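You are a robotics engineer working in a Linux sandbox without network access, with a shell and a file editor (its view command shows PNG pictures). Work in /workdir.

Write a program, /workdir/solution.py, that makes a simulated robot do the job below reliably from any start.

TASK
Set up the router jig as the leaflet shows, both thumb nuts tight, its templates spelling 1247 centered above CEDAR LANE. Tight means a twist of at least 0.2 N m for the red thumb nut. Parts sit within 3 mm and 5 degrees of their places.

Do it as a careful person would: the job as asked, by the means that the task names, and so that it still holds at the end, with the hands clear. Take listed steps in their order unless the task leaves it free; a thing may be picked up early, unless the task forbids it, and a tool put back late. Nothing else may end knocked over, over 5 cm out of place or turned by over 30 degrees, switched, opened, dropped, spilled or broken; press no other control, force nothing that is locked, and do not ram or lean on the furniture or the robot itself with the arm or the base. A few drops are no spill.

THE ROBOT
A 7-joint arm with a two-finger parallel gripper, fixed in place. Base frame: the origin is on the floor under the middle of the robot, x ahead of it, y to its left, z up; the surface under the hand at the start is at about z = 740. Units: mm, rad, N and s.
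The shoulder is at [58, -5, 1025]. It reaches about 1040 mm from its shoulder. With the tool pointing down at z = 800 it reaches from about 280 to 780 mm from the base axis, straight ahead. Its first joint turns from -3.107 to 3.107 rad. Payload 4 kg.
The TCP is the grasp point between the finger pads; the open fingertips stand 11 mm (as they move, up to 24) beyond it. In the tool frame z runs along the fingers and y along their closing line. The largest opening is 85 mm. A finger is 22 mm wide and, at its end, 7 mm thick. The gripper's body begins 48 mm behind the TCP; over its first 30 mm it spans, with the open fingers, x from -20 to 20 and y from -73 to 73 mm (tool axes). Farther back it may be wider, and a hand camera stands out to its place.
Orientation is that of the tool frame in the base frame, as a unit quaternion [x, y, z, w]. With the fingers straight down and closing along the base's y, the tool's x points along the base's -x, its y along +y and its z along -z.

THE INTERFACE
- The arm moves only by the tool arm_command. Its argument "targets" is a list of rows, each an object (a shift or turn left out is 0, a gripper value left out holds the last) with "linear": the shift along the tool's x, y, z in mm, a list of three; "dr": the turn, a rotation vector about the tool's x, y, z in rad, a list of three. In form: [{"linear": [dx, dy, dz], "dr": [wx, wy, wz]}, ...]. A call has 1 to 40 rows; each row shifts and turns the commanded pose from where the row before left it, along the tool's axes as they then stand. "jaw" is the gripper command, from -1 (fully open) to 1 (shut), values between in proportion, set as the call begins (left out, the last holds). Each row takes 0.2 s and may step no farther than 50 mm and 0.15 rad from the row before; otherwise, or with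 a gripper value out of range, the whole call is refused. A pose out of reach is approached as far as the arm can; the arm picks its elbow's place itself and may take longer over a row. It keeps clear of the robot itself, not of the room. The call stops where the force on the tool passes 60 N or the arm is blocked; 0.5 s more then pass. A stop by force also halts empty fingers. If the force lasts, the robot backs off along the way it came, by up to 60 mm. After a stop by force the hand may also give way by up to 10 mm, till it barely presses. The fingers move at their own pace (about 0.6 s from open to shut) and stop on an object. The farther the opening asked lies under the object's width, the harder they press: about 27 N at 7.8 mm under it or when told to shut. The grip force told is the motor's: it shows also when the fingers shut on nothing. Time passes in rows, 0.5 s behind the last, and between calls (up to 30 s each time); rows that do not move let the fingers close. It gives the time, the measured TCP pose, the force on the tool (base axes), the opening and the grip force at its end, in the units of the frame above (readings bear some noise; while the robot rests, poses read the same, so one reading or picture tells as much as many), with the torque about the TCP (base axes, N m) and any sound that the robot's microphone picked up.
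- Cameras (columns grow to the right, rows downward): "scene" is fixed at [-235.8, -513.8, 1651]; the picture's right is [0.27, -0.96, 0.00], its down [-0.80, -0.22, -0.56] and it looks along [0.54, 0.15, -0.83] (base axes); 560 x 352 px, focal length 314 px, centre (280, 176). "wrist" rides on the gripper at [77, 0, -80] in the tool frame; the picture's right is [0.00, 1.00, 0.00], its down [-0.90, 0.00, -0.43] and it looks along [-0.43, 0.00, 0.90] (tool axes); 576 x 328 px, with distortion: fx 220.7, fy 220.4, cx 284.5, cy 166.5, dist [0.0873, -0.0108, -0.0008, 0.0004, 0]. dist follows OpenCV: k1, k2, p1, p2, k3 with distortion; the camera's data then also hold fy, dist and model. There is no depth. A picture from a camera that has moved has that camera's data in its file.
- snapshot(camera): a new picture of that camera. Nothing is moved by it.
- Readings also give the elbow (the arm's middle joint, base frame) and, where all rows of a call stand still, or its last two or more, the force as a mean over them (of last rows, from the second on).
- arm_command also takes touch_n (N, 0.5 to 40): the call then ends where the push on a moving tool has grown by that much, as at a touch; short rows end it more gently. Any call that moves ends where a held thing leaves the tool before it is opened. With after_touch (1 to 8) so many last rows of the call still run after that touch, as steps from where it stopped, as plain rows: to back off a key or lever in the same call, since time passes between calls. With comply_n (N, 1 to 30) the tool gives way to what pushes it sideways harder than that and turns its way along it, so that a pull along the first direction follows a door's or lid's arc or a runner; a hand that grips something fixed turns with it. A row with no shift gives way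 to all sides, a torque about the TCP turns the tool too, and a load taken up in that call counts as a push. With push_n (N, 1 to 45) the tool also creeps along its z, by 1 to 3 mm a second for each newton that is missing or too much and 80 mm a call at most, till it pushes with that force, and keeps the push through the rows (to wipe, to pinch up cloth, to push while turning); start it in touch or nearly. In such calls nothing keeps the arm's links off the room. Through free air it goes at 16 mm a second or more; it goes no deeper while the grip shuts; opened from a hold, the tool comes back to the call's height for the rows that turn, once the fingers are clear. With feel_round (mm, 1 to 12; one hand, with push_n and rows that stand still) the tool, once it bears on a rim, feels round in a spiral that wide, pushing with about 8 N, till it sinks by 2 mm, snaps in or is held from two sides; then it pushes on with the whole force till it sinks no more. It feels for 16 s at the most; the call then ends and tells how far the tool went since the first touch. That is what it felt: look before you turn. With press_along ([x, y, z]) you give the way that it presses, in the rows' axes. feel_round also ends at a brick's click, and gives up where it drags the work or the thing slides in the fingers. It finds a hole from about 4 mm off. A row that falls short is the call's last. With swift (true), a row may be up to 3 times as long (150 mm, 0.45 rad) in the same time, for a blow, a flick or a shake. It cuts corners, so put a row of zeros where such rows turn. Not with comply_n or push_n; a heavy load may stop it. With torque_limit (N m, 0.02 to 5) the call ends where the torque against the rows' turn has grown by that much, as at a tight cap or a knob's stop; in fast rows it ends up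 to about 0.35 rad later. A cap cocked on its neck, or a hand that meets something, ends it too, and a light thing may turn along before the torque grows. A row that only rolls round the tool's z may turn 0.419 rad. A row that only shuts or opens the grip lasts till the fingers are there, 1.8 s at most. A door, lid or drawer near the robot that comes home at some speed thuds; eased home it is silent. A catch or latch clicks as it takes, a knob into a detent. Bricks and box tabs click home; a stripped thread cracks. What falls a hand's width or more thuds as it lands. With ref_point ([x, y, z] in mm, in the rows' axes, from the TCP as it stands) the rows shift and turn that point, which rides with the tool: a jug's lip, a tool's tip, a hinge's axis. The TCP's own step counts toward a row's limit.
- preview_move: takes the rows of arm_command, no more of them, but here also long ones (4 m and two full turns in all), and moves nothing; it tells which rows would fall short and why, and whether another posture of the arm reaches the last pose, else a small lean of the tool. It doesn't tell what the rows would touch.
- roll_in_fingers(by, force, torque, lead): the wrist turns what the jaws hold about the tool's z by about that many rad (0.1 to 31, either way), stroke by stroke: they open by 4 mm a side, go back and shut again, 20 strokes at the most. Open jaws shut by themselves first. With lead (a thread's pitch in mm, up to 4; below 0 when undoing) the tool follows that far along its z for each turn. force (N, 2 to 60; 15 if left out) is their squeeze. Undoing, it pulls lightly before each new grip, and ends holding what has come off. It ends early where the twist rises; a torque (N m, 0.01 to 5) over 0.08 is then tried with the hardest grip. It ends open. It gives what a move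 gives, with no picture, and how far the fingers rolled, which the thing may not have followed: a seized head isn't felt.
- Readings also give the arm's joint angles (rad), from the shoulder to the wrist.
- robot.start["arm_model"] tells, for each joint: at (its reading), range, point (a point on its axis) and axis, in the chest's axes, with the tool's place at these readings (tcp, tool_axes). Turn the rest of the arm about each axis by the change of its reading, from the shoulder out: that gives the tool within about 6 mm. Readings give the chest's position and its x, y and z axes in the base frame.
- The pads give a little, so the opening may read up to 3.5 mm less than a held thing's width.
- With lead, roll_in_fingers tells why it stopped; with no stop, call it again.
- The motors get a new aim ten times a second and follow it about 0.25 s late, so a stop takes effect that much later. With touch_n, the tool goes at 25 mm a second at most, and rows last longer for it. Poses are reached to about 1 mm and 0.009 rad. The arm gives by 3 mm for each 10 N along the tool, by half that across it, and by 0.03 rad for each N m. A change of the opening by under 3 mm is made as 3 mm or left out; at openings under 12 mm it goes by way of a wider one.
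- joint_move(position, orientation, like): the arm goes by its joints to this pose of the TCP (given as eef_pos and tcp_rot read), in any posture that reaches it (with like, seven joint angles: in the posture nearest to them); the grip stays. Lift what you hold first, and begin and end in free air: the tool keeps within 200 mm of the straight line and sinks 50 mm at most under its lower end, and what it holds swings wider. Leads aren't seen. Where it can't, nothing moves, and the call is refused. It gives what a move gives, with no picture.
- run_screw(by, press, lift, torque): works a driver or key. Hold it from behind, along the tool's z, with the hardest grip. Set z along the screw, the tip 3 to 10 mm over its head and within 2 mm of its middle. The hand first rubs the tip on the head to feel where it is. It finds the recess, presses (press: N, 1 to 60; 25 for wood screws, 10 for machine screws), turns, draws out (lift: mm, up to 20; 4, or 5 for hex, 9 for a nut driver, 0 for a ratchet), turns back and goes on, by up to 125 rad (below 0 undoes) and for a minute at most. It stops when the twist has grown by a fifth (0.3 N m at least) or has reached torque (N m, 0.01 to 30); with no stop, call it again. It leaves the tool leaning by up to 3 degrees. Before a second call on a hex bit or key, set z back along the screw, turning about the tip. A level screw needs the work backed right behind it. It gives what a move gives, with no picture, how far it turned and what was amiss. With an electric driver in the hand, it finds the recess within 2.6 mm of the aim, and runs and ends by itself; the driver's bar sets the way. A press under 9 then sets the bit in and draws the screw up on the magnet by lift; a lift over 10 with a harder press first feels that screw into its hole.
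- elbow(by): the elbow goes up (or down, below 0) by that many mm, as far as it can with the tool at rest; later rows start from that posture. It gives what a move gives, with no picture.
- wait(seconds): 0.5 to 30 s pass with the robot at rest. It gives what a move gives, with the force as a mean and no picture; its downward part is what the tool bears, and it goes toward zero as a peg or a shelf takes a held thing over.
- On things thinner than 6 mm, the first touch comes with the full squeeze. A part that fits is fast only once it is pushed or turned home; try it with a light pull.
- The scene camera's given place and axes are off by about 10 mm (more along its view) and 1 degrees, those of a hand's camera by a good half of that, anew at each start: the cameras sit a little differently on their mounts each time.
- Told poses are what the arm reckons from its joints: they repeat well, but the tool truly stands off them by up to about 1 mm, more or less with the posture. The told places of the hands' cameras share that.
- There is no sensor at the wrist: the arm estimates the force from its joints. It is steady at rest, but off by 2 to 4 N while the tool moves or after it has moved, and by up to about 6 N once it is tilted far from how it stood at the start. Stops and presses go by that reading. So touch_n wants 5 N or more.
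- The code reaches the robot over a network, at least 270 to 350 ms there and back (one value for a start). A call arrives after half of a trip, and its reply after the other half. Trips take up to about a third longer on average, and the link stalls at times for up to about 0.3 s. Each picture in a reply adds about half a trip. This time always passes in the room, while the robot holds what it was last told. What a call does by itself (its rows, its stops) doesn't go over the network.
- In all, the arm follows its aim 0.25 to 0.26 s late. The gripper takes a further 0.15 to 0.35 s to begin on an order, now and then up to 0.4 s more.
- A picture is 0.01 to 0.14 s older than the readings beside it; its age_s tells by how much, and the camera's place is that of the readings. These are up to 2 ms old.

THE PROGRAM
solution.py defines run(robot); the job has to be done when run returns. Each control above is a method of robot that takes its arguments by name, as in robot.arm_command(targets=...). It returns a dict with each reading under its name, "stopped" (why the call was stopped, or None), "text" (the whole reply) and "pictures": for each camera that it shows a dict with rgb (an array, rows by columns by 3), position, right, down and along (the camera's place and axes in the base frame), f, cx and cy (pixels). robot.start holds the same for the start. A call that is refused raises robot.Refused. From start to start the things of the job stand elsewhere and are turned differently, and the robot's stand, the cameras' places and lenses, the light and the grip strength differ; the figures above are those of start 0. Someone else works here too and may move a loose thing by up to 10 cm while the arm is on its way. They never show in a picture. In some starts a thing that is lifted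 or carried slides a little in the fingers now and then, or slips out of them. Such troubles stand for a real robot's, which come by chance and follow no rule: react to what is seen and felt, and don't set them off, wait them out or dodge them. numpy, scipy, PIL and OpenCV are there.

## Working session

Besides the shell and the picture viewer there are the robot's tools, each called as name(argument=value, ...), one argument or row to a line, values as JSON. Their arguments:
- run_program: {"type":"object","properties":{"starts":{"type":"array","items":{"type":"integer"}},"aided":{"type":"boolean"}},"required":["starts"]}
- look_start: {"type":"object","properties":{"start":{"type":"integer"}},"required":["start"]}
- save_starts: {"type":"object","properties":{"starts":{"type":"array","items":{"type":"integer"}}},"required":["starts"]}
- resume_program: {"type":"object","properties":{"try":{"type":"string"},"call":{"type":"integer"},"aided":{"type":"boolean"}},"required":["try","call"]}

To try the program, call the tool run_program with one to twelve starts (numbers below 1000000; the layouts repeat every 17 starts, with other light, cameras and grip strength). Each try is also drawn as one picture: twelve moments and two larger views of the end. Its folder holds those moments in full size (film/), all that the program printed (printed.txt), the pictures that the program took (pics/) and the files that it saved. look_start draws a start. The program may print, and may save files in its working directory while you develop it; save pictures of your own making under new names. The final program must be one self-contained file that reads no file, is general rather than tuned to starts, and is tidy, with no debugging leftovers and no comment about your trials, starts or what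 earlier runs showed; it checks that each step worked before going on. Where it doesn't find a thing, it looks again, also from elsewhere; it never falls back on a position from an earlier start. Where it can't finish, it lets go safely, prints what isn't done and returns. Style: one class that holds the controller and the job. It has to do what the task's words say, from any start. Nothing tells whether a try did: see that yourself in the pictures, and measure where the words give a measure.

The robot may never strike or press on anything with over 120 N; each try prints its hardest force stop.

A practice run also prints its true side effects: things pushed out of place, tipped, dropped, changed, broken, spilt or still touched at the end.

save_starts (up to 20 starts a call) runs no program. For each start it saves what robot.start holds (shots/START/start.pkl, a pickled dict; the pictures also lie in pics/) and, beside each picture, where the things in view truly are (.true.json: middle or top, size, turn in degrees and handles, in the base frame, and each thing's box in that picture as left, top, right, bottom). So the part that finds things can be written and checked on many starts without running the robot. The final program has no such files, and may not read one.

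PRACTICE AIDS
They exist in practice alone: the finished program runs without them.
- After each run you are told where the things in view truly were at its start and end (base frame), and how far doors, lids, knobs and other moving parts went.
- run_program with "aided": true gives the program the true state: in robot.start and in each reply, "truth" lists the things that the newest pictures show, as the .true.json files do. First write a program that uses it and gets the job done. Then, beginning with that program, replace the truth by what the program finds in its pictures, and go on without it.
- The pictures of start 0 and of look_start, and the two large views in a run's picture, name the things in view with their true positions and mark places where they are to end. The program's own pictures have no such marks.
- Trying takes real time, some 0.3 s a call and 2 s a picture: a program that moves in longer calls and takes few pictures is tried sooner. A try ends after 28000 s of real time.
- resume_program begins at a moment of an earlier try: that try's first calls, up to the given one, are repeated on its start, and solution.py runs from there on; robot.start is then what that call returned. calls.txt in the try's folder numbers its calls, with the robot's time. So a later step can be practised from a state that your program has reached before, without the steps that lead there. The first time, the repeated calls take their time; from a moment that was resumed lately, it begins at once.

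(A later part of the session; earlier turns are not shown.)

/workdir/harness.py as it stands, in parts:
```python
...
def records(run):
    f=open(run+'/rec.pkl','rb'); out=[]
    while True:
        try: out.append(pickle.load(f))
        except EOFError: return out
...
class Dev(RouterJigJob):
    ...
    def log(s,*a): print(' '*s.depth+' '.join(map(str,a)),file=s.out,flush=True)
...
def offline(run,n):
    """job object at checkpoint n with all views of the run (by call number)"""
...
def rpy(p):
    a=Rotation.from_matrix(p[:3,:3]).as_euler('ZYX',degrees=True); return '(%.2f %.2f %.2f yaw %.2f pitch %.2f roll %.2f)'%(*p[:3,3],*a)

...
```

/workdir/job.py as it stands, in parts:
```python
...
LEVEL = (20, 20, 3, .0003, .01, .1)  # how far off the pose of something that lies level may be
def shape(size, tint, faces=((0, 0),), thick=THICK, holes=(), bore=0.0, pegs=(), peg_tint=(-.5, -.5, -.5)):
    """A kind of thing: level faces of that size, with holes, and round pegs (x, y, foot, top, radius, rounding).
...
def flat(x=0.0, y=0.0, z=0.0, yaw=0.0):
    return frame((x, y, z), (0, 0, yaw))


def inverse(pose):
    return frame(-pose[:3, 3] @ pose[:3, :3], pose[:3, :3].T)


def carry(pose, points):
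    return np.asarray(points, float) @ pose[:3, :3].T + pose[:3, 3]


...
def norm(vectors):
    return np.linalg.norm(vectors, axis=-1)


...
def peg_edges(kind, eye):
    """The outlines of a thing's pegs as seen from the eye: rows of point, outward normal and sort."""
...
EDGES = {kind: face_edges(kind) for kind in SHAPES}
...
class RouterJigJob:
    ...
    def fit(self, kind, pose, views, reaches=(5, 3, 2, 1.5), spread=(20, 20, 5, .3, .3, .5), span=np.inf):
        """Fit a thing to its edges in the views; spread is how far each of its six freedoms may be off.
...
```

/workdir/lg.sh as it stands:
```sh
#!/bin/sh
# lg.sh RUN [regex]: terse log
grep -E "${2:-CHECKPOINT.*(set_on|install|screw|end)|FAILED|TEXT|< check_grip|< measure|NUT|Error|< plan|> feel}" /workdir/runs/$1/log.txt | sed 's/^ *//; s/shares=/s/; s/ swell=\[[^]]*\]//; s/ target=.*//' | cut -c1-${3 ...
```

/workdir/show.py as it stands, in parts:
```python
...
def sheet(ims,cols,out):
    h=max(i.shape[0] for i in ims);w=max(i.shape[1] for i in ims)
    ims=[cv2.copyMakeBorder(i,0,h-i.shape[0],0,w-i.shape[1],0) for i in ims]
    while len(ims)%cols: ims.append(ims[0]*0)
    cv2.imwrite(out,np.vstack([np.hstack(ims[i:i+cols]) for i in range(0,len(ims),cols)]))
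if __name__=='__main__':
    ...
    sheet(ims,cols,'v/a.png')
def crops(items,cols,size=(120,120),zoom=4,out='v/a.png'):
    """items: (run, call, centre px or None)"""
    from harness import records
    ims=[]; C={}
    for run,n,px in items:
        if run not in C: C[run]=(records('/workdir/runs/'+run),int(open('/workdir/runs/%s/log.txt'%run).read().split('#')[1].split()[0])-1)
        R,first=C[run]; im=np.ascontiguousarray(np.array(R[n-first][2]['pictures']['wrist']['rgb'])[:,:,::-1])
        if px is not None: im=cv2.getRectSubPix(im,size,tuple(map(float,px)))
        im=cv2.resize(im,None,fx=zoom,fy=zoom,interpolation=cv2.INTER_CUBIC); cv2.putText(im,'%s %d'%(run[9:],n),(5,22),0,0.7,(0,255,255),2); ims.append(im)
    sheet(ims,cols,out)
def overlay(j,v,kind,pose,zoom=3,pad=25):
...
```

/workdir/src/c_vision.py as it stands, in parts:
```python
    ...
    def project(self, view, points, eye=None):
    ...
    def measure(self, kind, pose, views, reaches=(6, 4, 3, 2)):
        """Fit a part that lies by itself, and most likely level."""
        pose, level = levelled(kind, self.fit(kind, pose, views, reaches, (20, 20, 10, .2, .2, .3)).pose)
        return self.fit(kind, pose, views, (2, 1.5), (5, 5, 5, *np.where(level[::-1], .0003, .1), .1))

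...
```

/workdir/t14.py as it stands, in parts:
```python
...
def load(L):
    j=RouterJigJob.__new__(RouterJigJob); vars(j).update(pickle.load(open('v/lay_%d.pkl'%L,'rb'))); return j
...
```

View /workdir/runs/020_start111/film.png

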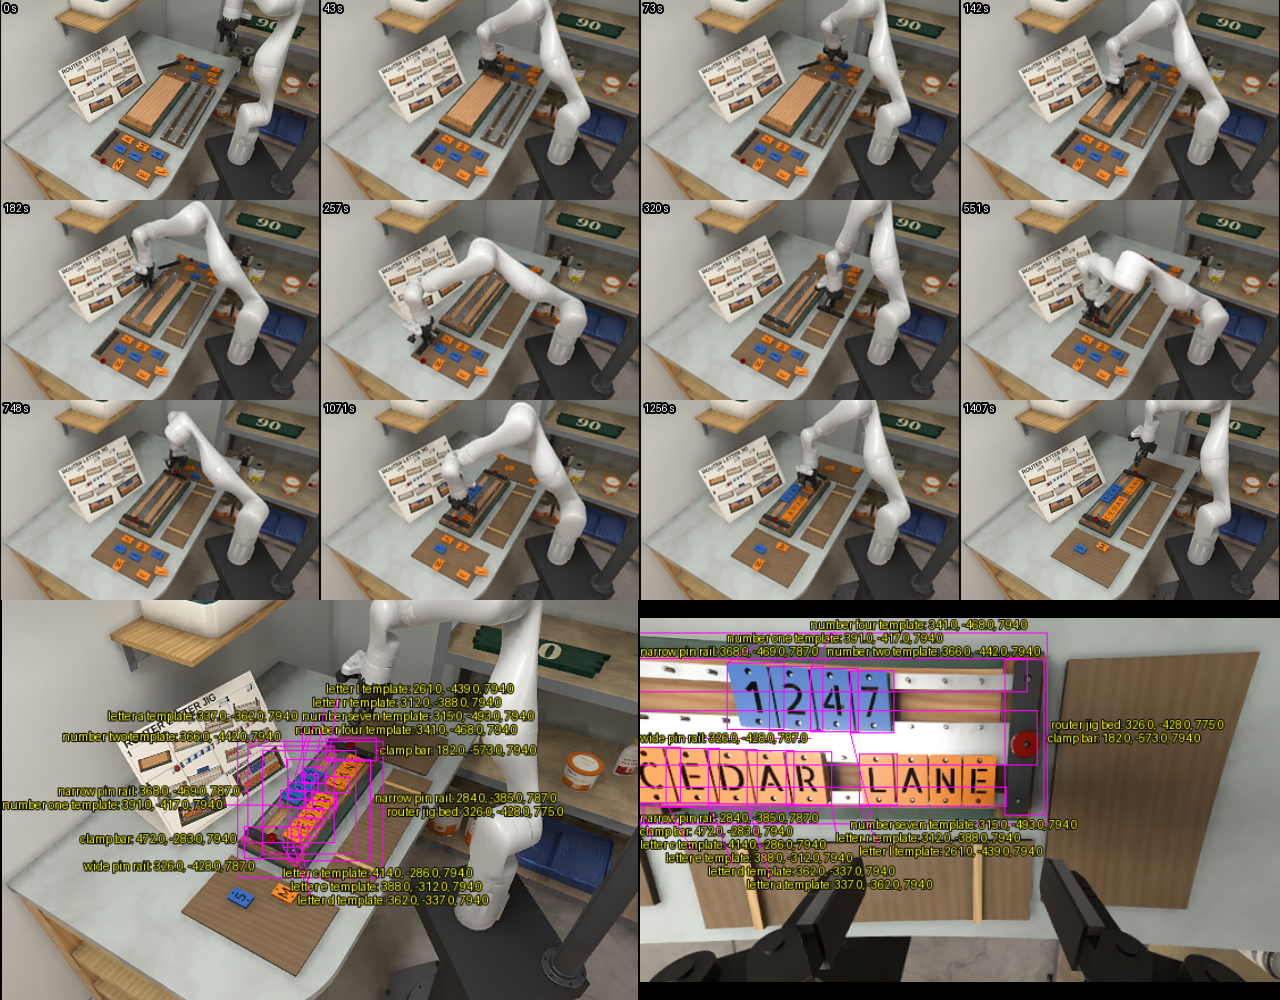

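```bash
cd /workdir; ./lg.sh 020_start111 'CHECKPOINT.*(install|end)|FAILED|TEXT|< check_grip|< locate|> feel' 150 | sed 's/CHECKPOINT/CK/; s/ yaw / /g; s/ pitch / /g; s/ roll / /g; s/mean force: \[[^]]*\] | //'
```

```text
CK 41 install [<wide rail
< check_grip   grip (-1.20 -0.31 -16.65 -179.86 0.12 0.00) in jig (0.06 0.43 45.86 0.04 0.03 0.21)
TEXT stopped in row 12: TOUCH
< check_grip   grip (-1.26 -0.32 -14.53 -179.87 -0.46 -0.00) in jig (0.00 0.85 26.48 0.03 -0.66 0.17)
TEXT stopped in row 3: TOUCH
< check_grip   grip (-1.28 -0.33 -14.58 -179.86 -0.49 -0.00) in jig (0.02 0.72 26.44 0.04 -0.69 0.16)
> feel_round [2]
TEXT the tool went since the first touch: [-1.0, -1.2, -15.8] | stopped in row 10: it sank and bears again, or is he
< locate   (0.59 0.59 10.41 -0.01 -0.00 -0.00)
CK 68 install [<narrow rail
< check_grip   grip (-0.72 -0.16 -16.78 -0.03 -1.34 0.00) in jig (1.12 59.68 33.32 179.98 -1.59 0.02)
< locate   (-0.41 59.16 10.73 -179.97 0.00 0.00)
CK 91 install [<narrow rail
< check_grip   grip (-0.32 -0.11 -15.52 179.96 -0.18 0.00) in jig (0.78 -59.09 35.29 0.12 -0.27 0.21)
< locate   (-0.43 -59.55 11.04 -0.04 -0.00 -0.00)
CK 121 install [<clamp bar
< check_grip   grip (-1.49 -0.24 -15.77 0.01 0.37 0.00) in jig (-204.57 -0.85 47.83 90.22 0.36 0.25)
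< locate   (-205.34 0.68 20.30 90.18 0.00 -0.00)
CK 141 install [<clamp bar
FAILED in check_grip : it is not seen in the fingers
FAILED in line_up : it is not seen in the fingers
FAILED in insert : it is not seen in the fingers
TEXT stopped in row 14: TOUCH
< check_grip   grip (-0.37 -0.12 -17.12 -179.92 -0.30 -0.00) in jig (206.19 -2.40 47.10 -90.48 -0.47 0.20)
TEXT stopped in row 11: TOUCH
< check_grip   grip (-0.10 -0.14 -16.71 -179.91 -0.27 -0.00) in jig (205.13 -0.44 25.61 -89.96 0.05 -0.13)
< locate   (205.05 0.37 20.10 -90.02 -0.00 0.00)
CK 192 install [<thumb nut
< check_grip   grip (-0.79 -0.17 -16.19 -0.00 0.98 -0.00) in jig (-204.70 -0.64 52.51 120.05 1.11 0.10)
TEXT stopped in row 5: TOUCH
< check_grip   grip (-0.98 -0.17 -16.44 -0.00 1.26 -0.00) in jig (-204.66 0.20 46.84 120.03 0.13 0.15)
TEXT stopped in row 4: TOUCH
< locate   (-204.91 -0.14 41.70 120.06 0.00 -0.00)
TEXT fingers rolled: 16.057 | strokes: 6
TEXT fingers rolled: 15.708 | strokes: 6
TEXT fingers rolled: 6.51 | strokes: 5 | stopped: the twist at the wrist rose to the torque asked for
TEXT fingers rolled: 0.017 | strokes: 2 | stopped: the twist at the wrist rose to the torque asked for
< locate   (-205.24 -0.13 34.96 120.08 0.01 0.00)
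CK 225 install [<thumb nut
< check_grip   grip (-0.35 -0.15 -14.79 -149.94 0.21 0.11) in jig (205.11 0.18 52.33 149.86 -0.06 -0.13)
TEXT stopped in row 6: TOUCH
< locate   (204.89 -0.35 42.10 149.86 0.00 0.00)
TEXT fingers rolled: 15.882 | strokes: 6
TEXT fingers rolled: 12.566 | strokes: 5
TEXT fingers rolled: 8.849 | strokes: 6 | stopped: the twist at the wrist rose to the torque asked for
TEXT fingers rolled: 0.262 | strokes: 2 | stopped: the twist at the wrist rose to the torque asked for
< locate   (204.96 0.04 35.56 149.86 0.00 0.00)
CK 257 install [<digit 1
< check_grip   grip (0.29 -0.17 -13.66 0.05 2.22 0.00) in jig (-53.89 37.27 32.55 -0.05 2.17 0.10)
TEXT stopped in row 7: TOUCH
< check_grip   grip (0.26 -0.17 -13.69 0.05 2.38 0.00) in jig (-54.10 38.68 26.83 0.32 0.12 0.05)
< locate   (-54.33 38.26 20.78 0.02 -0.00 -0.00)
CK 277 install [<digit 2
< check_grip   grip (0.13 -0.17 -12.21 0.15 0.33 0.00) in jig (-17.92 38.32 35.30 0.05 0.28 0.10)
< locate   (-18.30 38.09 21.04 0.01 -0.00 -0.00)
CK 295 install [<digit 4
< check_grip   grip (0.36 -0.16 -11.06 -0.09 -0.02 -0.00) in jig (17.77 38.00 35.25 -0.08 0.13 -0.06)
< locate   (17.71 38.58 20.26 0.18 -0.00 -0.00)
CK 315 install [<digit 7
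< check_grip   grip (-0.42 -0.16 -15.04 0.04 2.65 0.00) in jig (53.51 37.93 32.37 0.15 2.63 -0.26)
< locate   (53.86 38.27 20.38 0.21 -0.00 -0.00)
CK 335 install [<letter C
< check_grip   grip (0.17 -0.18 -12.87 -0.04 0.21 -0.00) in jig (-162.10 -39.25 35.33 0.22 0.25 -0.11)
< locate   (-162.60 -38.41 20.89 -0.44 -0.00 -0.00)
CK 358 install [<letter E
< check_grip   grip (-0.36 -0.18 -11.68 -0.08 0.10 -0.00) in jig (-125.84 -38.80 36.02 -0.07 0.05 0.10)
< locate   (-126.43 -38.19 20.91 -0.03 -0.00 -0.00)
CK 376 install [<letter D
< check_grip   grip (0.76 -0.19 -18.37 -179.98 -28.26 -0.01) in jig (-89.82 -37.99 35.33 -0.34 0.31 -0.04)
TEXT stopped in row 6: TOUCH
< check_grip   grip (0.73 -0.19 -18.39 -179.98 -28.39 -0.01) in jig (-89.96 -38.49 27.51 0.14 0.20 -0.03)
TEXT stopped in row 3: TOUCH
< check_grip   grip (0.74 -0.19 -18.41 -179.99 -28.46 -0.01) in jig (-90.05 -38.42 27.49 0.14 0.13 -0.03)
> feel_round [2]
TEXT the tool went since the first touch: [-0.8, -1.4, -6.6] | stopped in row 10: it sank and bears again, or is held
< locate   (-89.55 -38.24 20.83 -0.82 -0.00 -0.00)
CK 401 install [<letter A
< check_grip   grip (-0.27 -0.19 -11.29 -179.96 -0.09 -0.00) in jig (-53.65 -38.53 35.82 -0.05 -0.11 -0.26)
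< locate   (-54.25 -38.27 20.52 -0.07 -0.00 -0.00)
CK 418 install [<letter R
< check_grip   grip (-0.02 -0.17 -11.34 0.05 0.08 0.00) in jig (-18.47 -38.49 35.77 0.06 -0.18 0.02)
< locate   (-18.23 -38.09 20.95 0.07 -0.00 -0.00)
CK 435 install [<letter L
< check_grip   grip (-0.54 -0.21 -12.89 179.71 -3.14 0.01) in jig (54.36 -38.98 36.12 -0.28 -3.40 0.03)
TEXT stopped in row 7: TOUCH
< locate   (54.12 -38.29 20.51 0.08 -0.00 -0.00)
CK 459 install [<letter A
< check_grip   grip (-0.36 -0.17 -12.93 -0.12 0.39 -0.00) in jig (89.05 -38.94 35.28 0.04 0.34 0.10)
< locate   (89.76 -38.19 20.42 0.08 -0.00 -0.00)
CK 478 install [<letter N
< check_grip   grip (-0.90 -0.20 -11.65 -179.92 0.07 -0.00) in jig (126.35 -38.29 35.97 0.09 0.12 0.15)
TEXT stopped in row 7: TOUCH
< check_grip   grip (-0.88 -0.20 -11.64 -179.91 0.09 -0.00) in jig (125.75 -38.67 27.78 0.10 0.21 0.30)
TEXT stopped in row 3: TOUCH
< check_grip   grip (-0.91 -0.20 -11.66 -179.91 0.01 -0.00) in jig (126.48 -38.68 27.77 0.09 -0.20 -0.09)
> feel_round [2]
TEXT the tool went since the first touch: [-0.1, 0.0, 0.0]
< locate   (126.09 -38.24 20.76 0.27 -0.00 -0.00)
CK 500 install [<letter E
< check_grip   grip (-0.55 -0.20 -11.86 179.92 -0.46 0.00) in jig (162.32 -38.36 36.06 -0.33 -0.27 -0.17)
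< locate   (162.05 -38.25 20.31 -0.03 -0.00 -0.00)
CK 525 end real 1076s cpu 26s
```

```bash
cd /workdir && grep -E "< note|FAILED|< fit bed|mount" runs/020_start102/log.txt | head -6 | cut -c1-400; echo; ./lg.sh 020_start100 'CHECKPOINT.*(install|end|recover)|FAILED|TEXT|< check_grip|< locate|> feel|< plan|< measure' 170 | sed 's/CHECKPOINT/CK/; s/ yaw / /g; s/ pitch / /g; s/ roll / /g; s/mean force: \[[^]]*\] | //' | sed -n '/CK.*clamp/,$p' | head -50; echo;  ./lg.sh 020_start105 'CHECKPOINT.*(install|end|recover)|FAILED|TEXT|< check_grip|< locate|> feel|< plan|< measure' 170 | sed 's/CHECKPOINT/CK/; s/ yaw / /g; s/ pitch / /g; s/ roll / /g; s/mean force: \[[^]]*\] | //' | sed -n '/CK.*clamp/,$p' | head -50
```

```text
 < calibrate  [<digit (581.82 -40.40 758.44 y-134.98 t0.72)>, <digit (640.50 -99.14 758.53 y-135.10 t0.24)>, <letter (598.03 -141.54 758.73 y-134.99 t0.09)>, <letter (539.34 -82.85 758.61 y-135.03 t0.16)>, <digit (30.61 -595.91 758.30 y-132.95 t0.61)>, <digit (112.45 -508.01 758.57 y-132.95 t0.44)>, <letter (71.55 -551.89 758.40 y-132.96 t0.20)>, <letter (152.27 -594.26 758.96 y-77.58 t0.53)>, <le
 < fit bed <(397.05 -356.74 778.35 y-135.04 t0.06) score=0.99 shares=[0.99 0.   0.64] swell=[ 0.44  0.   -0.19]> 
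 > refine_mount 
 < refine_mount   mount [ 2.56  2.12 15.15] [-0.17 -0.14  0.03] table 740.53
 < fit bed <(396.50 -357.15 778.62 y-135.03 t0.02) score=0.97 shares=[0.97 0.   0.41] swell=[ 0.17  0.   -0.42]> 
 < note   D(340,-5,-20,t0) A(368,-92,-20,t0) A(-295,-10,-20,t0) 7(427,-90,-20,t0) 1(-355,-93,-20,t0) th(-462,-18,-14,t0) th(425,-7,-13,t0) C(361,-159,-18,t0) 2(308,-94,-20,t0) L(-356,-229,-19,t11) N(-448,-93,-19,t0) R(311,-176,-20,t0) 5(-355,-10,-19,t0) E(-415,-174,-18,t0) 4(-268,-185,-20,t0) M(-295,-93,-20,t0)

CK 119 install [<clamp bar
< plan  <hold=(-14.40 2.43 19.21 y4.34 t37.62) opening=33 depth=5.23 cost=10.02
< measure  <(851.92 -101.01 761.08 y58.32 t9.02) score=0.80 s[0.8  0.92 0.  ]> 
< measure  <(851.90 -101.07 758.18 y58.68 t0.00) score=0.94 s[0.95 0.95 0.  ]> 
< locate   (-452.86 90.74 -20.32 -166.30 0.01 0.00)
FAILED in plan : the arm does not reach it
FAILED in fetch : the arm does not reach it
< plan  <hold=(-14.40 2.43 19.21 y4.34 t37.62) opening=33 depth=5.23 cost=10.26
< measure  <(851.79 -101.00 761.14 y58.23 t9.14) score=0.83 s[0.83 0.88 0.  ]> 
< measure  <(852.04 -101.21 758.10 y58.69 t0.00) score=0.87 s[0.94 0.92 0.  ]> 
< locate   (-452.86 90.94 -20.40 -166.29 0.01 0.01)
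FAILED in plan : the arm does not reach it
FAILED in fetch : the arm does not reach it
< plan  <hold=(-14.40 2.43 19.21 y4.34 t37.62) opening=33 depth=5.23 cost=10.26
< measure  <(851.93 -100.99 761.22 y58.35 t10.15) score=0.89 s[0.89 0.88 0.  ]> 
< measure  <(851.93 -101.21 758.04 y58.67 t0.00) score=0.85 s[0.92 0.99 0.  ]> 
< locate   (-452.78 90.86 -20.45 -166.32 0.01 0.01)
FAILED in plan : the arm does not reach it
FAILED in fetch : the arm does not reach it
< plan  <hold=(-14.40 2.43 19.21 y4.34 t37.62) opening=33 depth=5.23 cost=10.26
< measure  <(851.83 -101.09 760.72 y58.33 t9.69) score=0.89 s[0.89 0.93 0.  ]> 
< measure  <(851.96 -101.24 757.94 y58.69 t0.00) score=0.90 s[0.95 1.   0.  ]> 
< locate   (-452.78 90.90 -20.56 -166.30 0.01 0.00)
FAILED in plan : the arm does not reach it
FAILED in fetch : the arm does not reach it
< plan  <hold=(-14.40 2.43 19.21 y4.34 t37.62) opening=33 depth=5.23 cost=10.26
< measure  <(852.00 -101.29 760.98 y58.29 t8.78) score=0.84 s[0.84 0.9  0.  ]> 
< measure  <(851.85 -101.37 758.00 y58.72 t0.00) score=0.91 s[0.95 0.96 0.  ]> 
< locate   (-452.61 90.92 -20.50 -166.26 0.01 0.00)
FAILED in plan : the arm does not reach it
FAILED in fetch : the arm does not reach it
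< plan  <hold=(-14.40 2.43 19.21 y4.34 t37.62) opening=33 depth=5.23 cost=10.26
< measure  <(851.91 -101.02 760.67 y58.42 t3.39) score=0.85 s[0.85 0.88 0.  ]> 
< plan  <hold=(-14.40 2.43 19.19 y4.34 t37.62) opening=33 depth=5.24 cost=9.81
TEXT stopped in row 1: the held thing left the tool; the commanded pose is now the measured one
FAILED in pick : the fingers did not close on it
FAILED in fetch : the fingers did not close on it
< plan  <hold=(-14.40 2.43 19.19 y4.34 t37.62) opening=33 depth=5.24 cost=14.81
< measure  <(852.75 -103.71 762.96 y58.99 t73.56) score=0.00 s[0. 0. 0.]> 
FAILED in inspect : it is no longer where it was
FAILED in fetch : it is no longer where it was
< measure  <(238.83 -712.23 757.48 y27.28 t12.26) score=0.26 s[0.36 0.92 0.  ]> 
FAILED in locate : it is no longer where it was
FAILED in plan : it is no longer where it was
FAILED in fetch : it is no longer where it was
< measure  <(239.04 -712.02 757.78 y27.32 t12.57) score=0.33 s[0.42 0.92 0.  ]> 
FAILED in locate : it is no longer where it was
FAILED in plan : it is no longer where it was
FAILED in fetch : it is no longer where it was
< plan  <hold=(4.73 4.88 19.09 y177.69 t16.15) opening=34 depth=3.56 cost=9.29

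CK 121 install [<clamp bar
< plan  <hold=(0.00 0.00 15.30 y0.00 t0.00) opening=32 depth=8.50 cost=0.49
< measure  <(691.83 -151.27 757.47 y44.96 t0.00) score=0.88 s[0.88 1.   0.  ]> 
< plan  <hold=(0.00 0.00 15.30 y0.00 t0.00) opening=32 depth=8.50 cost=0.42
< check_grip   grip (-0.10 -0.04 -15.72 -0.06 -0.12 0.00) in jig (-205.03 -0.09 47.46 89.78 -0.08 0.08)
TEXT stopped in row 6: TOUCH
< check_grip   grip (-0.06 -0.05 -15.63 -0.08 -0.20 0.00) in jig (-205.01 0.66 41.54 89.76 -0.16 0.08)
TEXT stopped in row 3: TOUCH
< check_grip   grip (-0.14 -0.05 -15.75 -0.07 -0.10 0.00) in jig (-204.96 0.14 41.32 89.77 -0.27 0.17)
> feel_round [2]
TEXT the tool went since the first touch: [-1.1, 1.2, -6.0] | stopped in row 10: it sank and bears again, or is held from two sides; th
< measure  <(541.34 -212.11 796.47 y-44.99 t2.35) score=0.87 s[0.92 0.79 0.  ]> 
< locate   (-204.83 -0.43 17.74 90.03 2.34 -0.03)
CK 143 install [<clamp bar
< plan  <hold=(8.16 2.36 18.49 y177.91 t20.82) opening=33 depth=6.41 cost=6.71
CK 1117 end real 780s cpu 26s
```

```bash
cd /workdir && grep -n -A14 "CHECKPOINT 141" runs/020_start111/log.txt | cut -c1-200 | head -5; awk '/CHECKPOINT 141/,/FAILED in insert/' runs/020_start111/log.txt | grep -E "plan|measure|fit|snap|pick|set_op|jaw" | cut -c1-220; awk '/CHECKPOINT 121/,/CHECKPOINT 143/' runs/020_start105/log.txt | grep snap | tail -2; cat > t12.py <<'E'
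from harness import *
import show,glob
ims=[]
for run,n,sel in (('020_start102',0,(4,6,23)),('020_start111',141,(143,145,147,151)),('020_start105',143,(141,143))):
    j,V=offline(run,n)
    for k in sel:
        k=min(V,key=lambda q:abs(q-k))
        im=np.clip(V[k].image[:,:,::-1],0,255).astype(np.uint8).copy(); cv2.putText(im,run[4:]+' %d'%k,(5,22),0,0.7,(0,255,255),2); ims.append(im)
show.sheet(ims,3,'v/a.png')
E
python3 t12.py
```

```text
293:CHECKPOINT 141 install [<clamp bar target=(181.32 -572.69 799.98 y-44.98 t0.00)>] real 185s cpu 17s
294-> install [<clamp bar target=(181.32 -572.69 799.98 y-44.98 t0.00)>]
295- > find [clamp bar, None, (181.32 -572.69 799.98 y-44.98 t0.00)]
296- < find  <clamp bar (175.33 -720.88 757.53 y5.15 t4.88)> 
297- > fetch [<clamp bar (175.33 -720.88 757.53 y5.15 t4.88)>, (181.32 -572.69 799.98 y-44.98 t0.00)]
  > plan [<clamp bar (175.33 -720.88 757.53 y5.15 t4.88)>, (181.32 -572.69 799.98 y-44.98 t0.00)]
  < plan  <hold=(0.00 2.23 17.27 y180.00 t5.73) opening=33 depth=5.22 cost=5.14 target=(181.32 -572.69 799.98 y135.02 t0.00)> 
     #143 288s arm_command[2] {'jaw': 0.22} -> [179.6, -718.1, 814.8] F[0.8, -0.7, -1.0] T[0.05, 0.19, -0.13] w33.1 q3 0.03 q7 -1.70 
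     #144 snap
   > measure 
   < measure  <(175.46 -720.44 756.63 y5.41 t4.53) score=0.76 shares=[0.76 1.   0.  ] swell=[ 0.52 -0.28  0.  ]> 
  > plan [<clamp bar (175.46 -720.44 756.63 y5.41 t4.53)>, (181.32 -572.69 799.98 y-44.98 t0.00)]
  < plan  <hold=(0.00 2.23 17.27 y180.00 t5.73) opening=33 depth=5.22 cost=4.79 target=(181.32 -572.69 799.98 y135.02 t0.00)> 
  > pick [<clamp bar (175.46 -720.44 756.63 y5.41 t4.53)>, <hold=(0.00 2.23 17.27 y180.00 t5.73) opening=33 depth=5.22 cost=4.79 target=(181.32 -572.69 799.98 y135.02 t0.00)>]
     #145 290s arm_command[2] {'jaw': 0.22} -> [177.5, -718.0, 790.6] F[-0.8, -0.4, 0.3] T[0.16, -0.11, -0.03] w33.1 q3 0.03 q7 -1.69 
     #147 294s arm_command[1] {'jaw': 1.0} -> [177.4, -718.2, 773.8] F[0.1, 0.8, 0.3] T[0.01, 0.06, -0.07] w24.8 q3 0.03 q7 -1.69 
      #151 snap
    < fit clamp bar <(181.61 -571.47 826.77 y134.94 t0.47) score=0.38 shares=[0.38 0.9  0.  ] swell=[-0.61 -0.61  0.  ]> 
    #141 snap
    #143 snap
```

View /workdir/v/a.png

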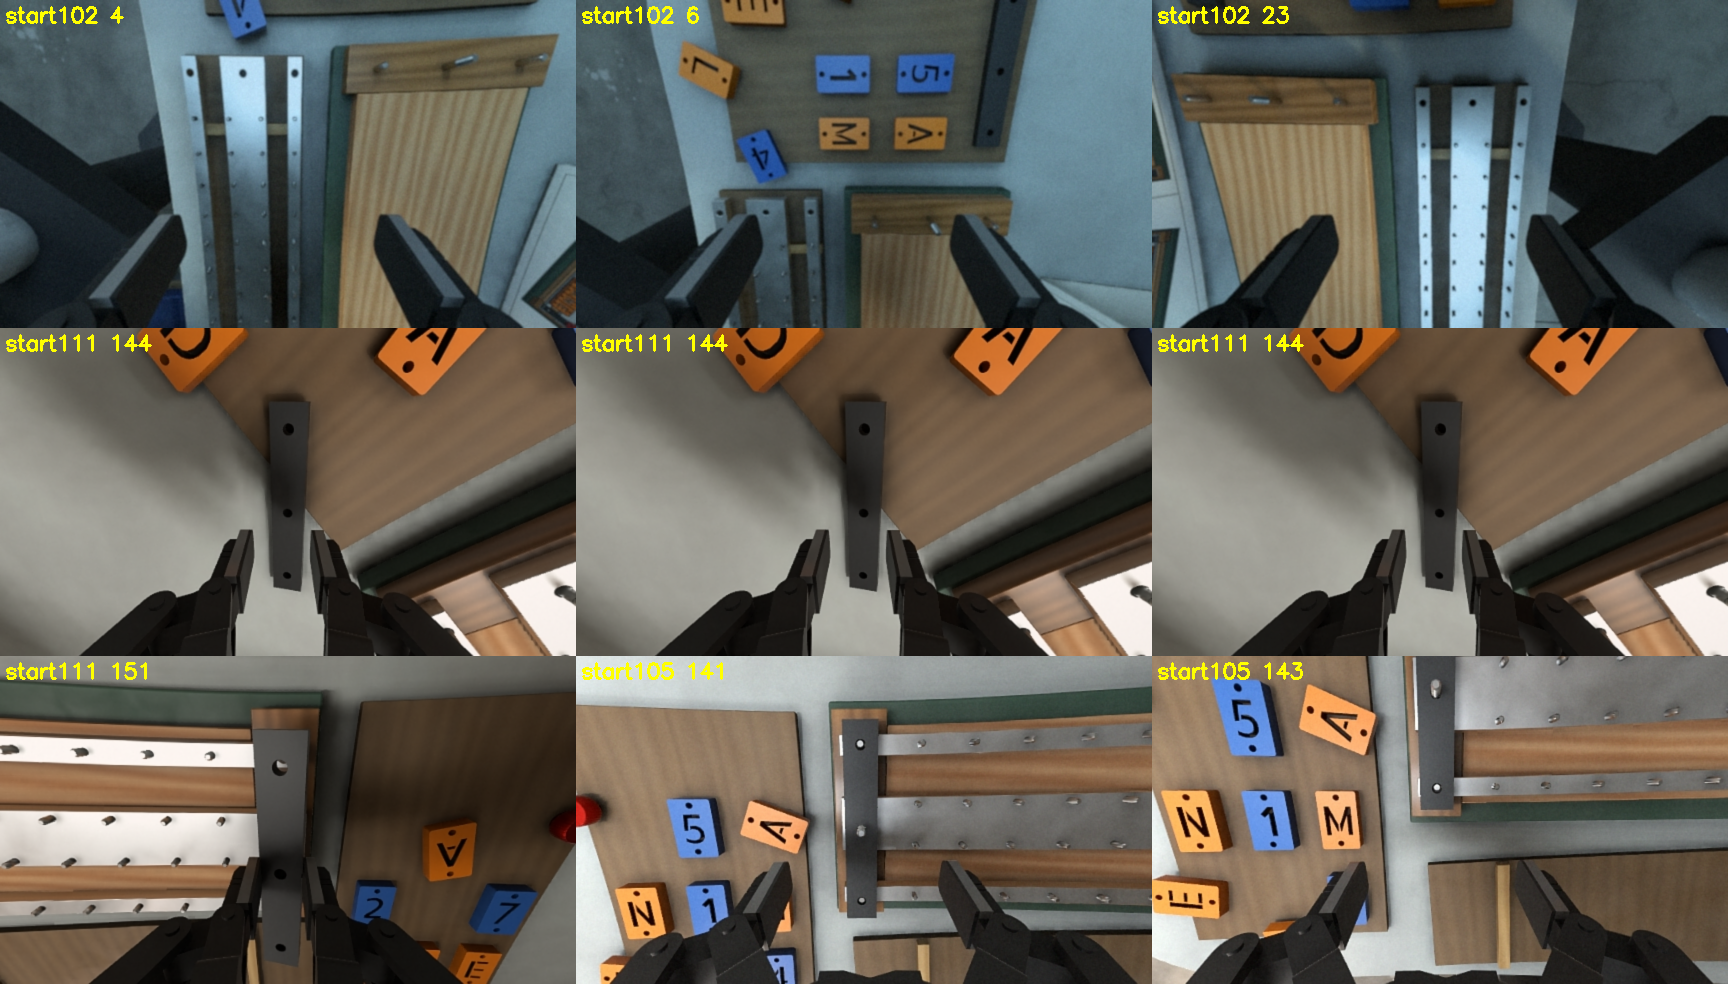

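```bash
cd /workdir && cat > t17.py <<'E'
from harness import *
import glob
def wb(rgb):
    pixels=cv2.blur(np.asarray(rgb,np.float32),(5,5))[::4,::4].reshape(-1,3)
    chroma=np.log(pixels[(pixels.min(1)>20)&(pixels.max(1)<245)]); chroma-=chroma.mean(1,keepdims=True)
    cast=np.zeros(3)
    for scale in np.geomspace(.2,.04,12): cast=np.average(chroma,0,np.exp(-0.5*(norm(chroma-cast)/scale)**2))
    return cast
out=[]
for s in range(37):
    st=pickle.load(open('shots/%d/start.pkl'%s,'rb')); out.append([wb(st['pictures'][c]['rgb']) for c in('scene','wrist')])
out=np.array(out); print(out.std(0),np.abs(out).max(0),out.mean(0))
for run in sorted(glob.glob('runs/019*')+glob.glob('runs/020*')):
    f=open(run+'/rec.pkl','rb'); R=[pickle.load(f) for _ in range(12)]
    ims=[r[2]['pictures']['wrist']['rgb'] for r in R if r[0] in('start','snapshot')]
    print(run[5:],*[wb(i)[[0,2]] for i in ims[:5]])
E
python3 t17.py; cat > t12.py <<'E'
from harness import *
import show,glob
ims=[]
j,V=offline('020_start111',141); p=flat(181.61,-571.47,826.77,np.radians(134.94)); f=j.fit('clamp bar',p,[V[151]],(2,1.5),(3,.5,2,.0003,.05,.005)); print(f.shares,f.swell); ims.append(show.overlay(j,V[151],'clamp bar',f.pose,3,12))
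j,V=offline('020_start105',143); p=j.jig@flat(-205,0,21,np.pi/2); f=j.measure('clamp bar',p,[V[141],V[143]]); print(rpy(inverse(j.jig)@f.pose),f.shares,f.swell)
for k in (141,143): ims.append(show.overlay(j,V[k],'clamp bar',p,4,12))
import re
L=open('runs/020_start100/log.txt').read(); i=L.index('(238.83 -712.23'); ks=[int(x) for x in re.findall(r'#(\d+) snap',L[:i])[-2:]]
j,V=offline('020_start100',119); p=flat(238.83,-712.23,757.48,np.radians(27.3)); f=j.measure('clamp bar',p,[V[k] for k in ks]); print(ks,rpy(f.pose),f.shares,f.swell)
for k in ks: ims.append(show.overlay(j,V[k],'clamp bar',f.pose,4,12))
show.sheet(ims,5,'v/a.png')
E
python3 t12.py
```

```text
[[0.03 0.01 0.03]
 [0.03 0.01 0.03]] [[0.07 0.02 0.07]
 [0.07 0.04 0.06]] [[-0.    0.   -0.  ]
 [ 0.    0.01 -0.01]]
019_start17 [ 0.01 -0.02] [ 0.   -0.01] [ 0.01 -0.02] [ 0.   -0.01] [ 0.01 -0.02]
019_start20 [ 0.01 -0.01] [-0.02  0.01] [-0.01  0.01] [-0.01  0.01] [-0.02  0.02]
019_start21 [ 0.04 -0.04] [ 0.05 -0.05] [ 0.04 -0.04] [ 0.04 -0.04] [ 0.03 -0.04]
019_start22 [ 0.   -0.01] [ 0.03 -0.03] [ 0.   -0.01] [ 0.01 -0.02] [ 0.01 -0.01]
019_start24 [ 0.01 -0.01] [ 0.04 -0.03] [ 0.02 -0.01] [ 0.02 -0.02] [ 0.01 -0.01]
019_start25 [ 0.05 -0.05] [ 0.05 -0.05] [ 0.05 -0.05] [ 0.04 -0.04] [ 0.03 -0.03]
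019_start26 [-0.06  0.05] [-0.05  0.05] [-0.06  0.05] [-0.06  0.05] [-0.06  0.05]
019_start27 [ 0.02 -0.02] [ 0.01 -0.02] [ 0.01 -0.01] [ 0.01 -0.01] [-0. -0.]
019_start28 [-0.03  0.03] [-0.03  0.03] [-0.03  0.03] [-0.02  0.02] [-0.02  0.02]
019_start29 [-0.01  0.  ] [-0.01  0.  ] [-0.02  0.01] [-0.02  0.01] [-0.02  0.01]
019_start30 [-0.07  0.02] [-0.07  0.02] [-0.05  0.01] [-0.05  0.01] [-0.07  0.03]
019_start31 [ 0.02 -0.03] [ 0.01 -0.02] [ 0.02 -0.03] [ 0.02 -0.03] [ 0.01 -0.02]
020_start100 [ 0.   -0.01] [-0.   -0.01] [-0.01 -0.  ] [-0.   -0.01] [-0.02  0.  ]
020_start102 [-0.16  0.11] [-0.19  0.14] [-0.19  0.14] [-0.2   0.15] [-0.21  0.15]
020_start105 [-0.   -0.01] [ 0.02 -0.03] [ 0.02 -0.02] [ 0.01 -0.02] [-0.01 -0.  ]
020_start111 [ 0.06 -0.06] [ 0.03 -0.05] [ 0.05 -0.05] [ 0.05 -0.06] [ 0.04 -0.05]
020_start115 [-0.02 -0.01] [-0.02 -0.  ] [-0.02  0.  ] [-0.02 -0.  ] [-0.05  0.03]
[0.37 0.88 0.  ] [-0.59 -0.57  0.  ]
(-204.83 -0.44 17.73 yaw 90.03 pitch 2.35 roll -0.03) [0.92 0.79 0.  ] [ 0.35 -0.46  0.  ]
[189, 191] (238.83 -712.23 757.48 yaw 27.28 pitch 4.24 roll 11.61) [0.36 0.93 0.  ] [ 0.22 -0.03  0.  ]
```

View /workdir/v/a.png

```text
read_image /workdir/v/a.png failed: ret.returncode=1, ret.stderr=b'convert: the picture is 4720x900 pixels; each side may be at most 4096\n'
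```

```bash
cd /workdir && python3 - <<'E'
p='show.py'; s=open(p).read()
s=s.replace("    cv2.imwrite(out,np.vstack([np.hstack(ims[i:i+cols]) for i in range(0,len(ims),cols)]))","    im=np.vstack([np.hstack(ims[i:i+cols]) for i in range(0,len(ims),cols)]); k=min(1,1800/max(im.shape))\n    cv2.imwrite(out,cv2.resize(im,None,fx=k,fy=k,interpolation=cv2.INTER_AREA))")
s=s.replace("def crops(","def row(ims,out='v/a.png',h=800):\n    ims=[np.ascontiguousarray(np.rot90(i)) if i.shape[1]>i.shape[0] else i for i in ims]\n    sheet([np.hstack([cv2.resize(i,(int(i.shape[1]*h/i.shape[0]),h),interpolation=cv2.INTER_AREA) for i in ims])],1,out)\ndef crops(")
open(p,'w').write(s)
E
sed -i "s/show.sheet(ims,5,'v\/a.png')/show.row(ims)/" t12.py; python3 t12.py >/dev/null
```

```text
(no output)
```

View /workdir/v/a.png

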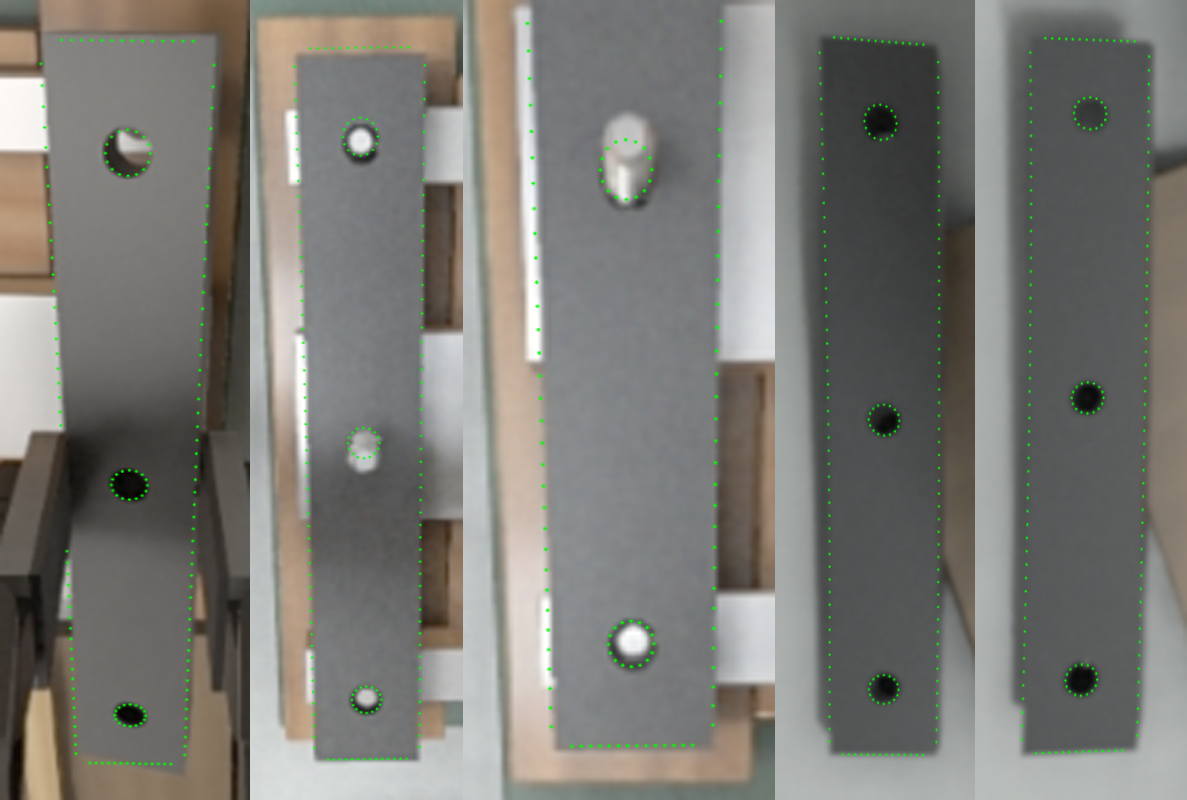

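```bash
cd /workdir && cat > t12.py <<'E'
from harness import *
import show,glob
ims=[]
j,V=offline('020_start105',143)
for k in (141,143):
    v=V[k]; im=cv2.resize((255*(np.clip(v.image[:,:,::-1],0,255)/255)**.6).astype(np.uint8),None,fx=4,fy=4,interpolation=cv2.INTER_CUBIC)
    for kind,pose in [('bed',j.jig),('clamp bar',j.jig@flat(-205,0,21,np.pi/2))]+[(p.kind,p.pose) for p in j.placed[:3]]:
        eye=inverse(inverse(j.eye(v))@pose)[:3,3]; E=np.vstack([EDGES[kind],peg_edges(kind,eye)]); px=j.project(v,carry(pose,E[:,:3]))
        for p in (px+0.5)*4-0.5: cv2.circle(im,(int(p[0]*16),int(p[1]*16)),20,(0,255,0) if kind!='bed' else (0,0,255),-1,cv2.LINE_AA,4)
    ims.append(im[:1150,900:1700]); print(carry(inverse(j.jig),j.eye(v)[:3,3]))
    f=j.fit('bed',j.jig,[v],spread=LEVEL); print(rpy(inverse(j.jig)@f.pose),f.shares)
show.sheet(ims,2,'v/a.png')
print([rpy(inverse(j.jig)@p.pose) for p in j.placed])
R=records('runs/020_start105'); print([R[k][2]['pictures']['wrist'].get('age_s') for k in (141,143)])
E
python3 t12.py; awk '/CHECKPOINT 121/,/CHECKPOINT 143/' runs/020_start105/log.txt | tail -16 | cut -c1-190
```

```text
[-205.17   43.41  179.35]
(-0.15 -0.18 0.79 yaw -0.01 pitch -0.16 roll 0.00) [0.88 0.   0.15]
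[-205.07  -46.46  179.45]
(-0.18 -0.56 -2.29 yaw 0.04 pitch -0.06 roll -0.00) [1.   0.   0.05]
['(0.05 0.63 10.56 yaw 0.01 pitch -0.02 roll 0.01)', '(-0.08 59.59 10.91 yaw 0.05 pitch -0.02 roll 0.01)', '(0.36 -59.75 10.98 yaw 0.13 pitch -0.02 roll 0.01)', '(-204.83 -0.43 17.74 yaw 90.03 pitch 2.34 roll -0.03)']
[0.066, 0.088]
     #137 274s arm_command[10] {'push_n': 10, 'feel_round': 2, 'press_along': [-0.0029257847286844976, 0.0033840642792103185, 0.9999899938962767]} -> [540.6, -211.1, 814.1] F[-0.4, -1.6, 0.7
        TEXT mean force: [-1.59, -0.02, 5.55] | the tool went since the first touch: [-1.1, 1.2, -6.0] | stopped in row 10: it sank and bears again, or is held from two sides; the commanded 
  > release []
     #138 276s arm_command[1] {'jaw': 0.27} -> [540.7, -211.1, 814.1] F[0.2, -1.9, 0.2] T[0.36, 0.04, 0.04] w31.3 q3 0.03 q7 -0.35 
     #139 278s arm_command[5]  -> [540.3, -211.0, 854.1] F[0.6, -2.5, 0.7] T[0.38, 0.16, -0.22] w31.3 q3 0.03 q7 -0.35 
 > find [clamp bar, None, (541.76 -212.30 799.73 y-45.02 t0.02)]
 < find  <clamp bar (540.43 -211.02 798.35 y-45.09 t0.05)> 
 > locate [<clamp bar (540.43 -211.02 798.35 y-45.09 t0.05)>]
    #140 280s arm_command[3] {'jaw': -1.0} -> [527.7, -201.2, 850.6] F[0.1, -3.5, 2.1] T[0.51, -0.04, -0.01] w85.3 q3 0.10 q7 -0.46 
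    #141 snap
    #142 282s arm_command[4]  -> [464.1, -137.3, 851.0] F[1.2, -2.0, 1.2] T[0.45, -0.01, -0.05] w85.3 q3 0.14 q7 -0.58 
    #143 snap
  > measure 
  < measure  <(541.34 -212.11 796.47 y-44.99 t2.35) score=0.87 shares=[0.92 0.79 0.  ] swell=[ 0.35 -0.46  0.  ]> 
 < locate   (-204.83 -0.43 17.74 yaw 90.03 pitch 2.34 roll -0.03)
CHECKPOINT 143 install [<clamp bar target=(251.77 -502.13 799.57 y-45.02 t0.02)>] real 201s cpu 18s
```

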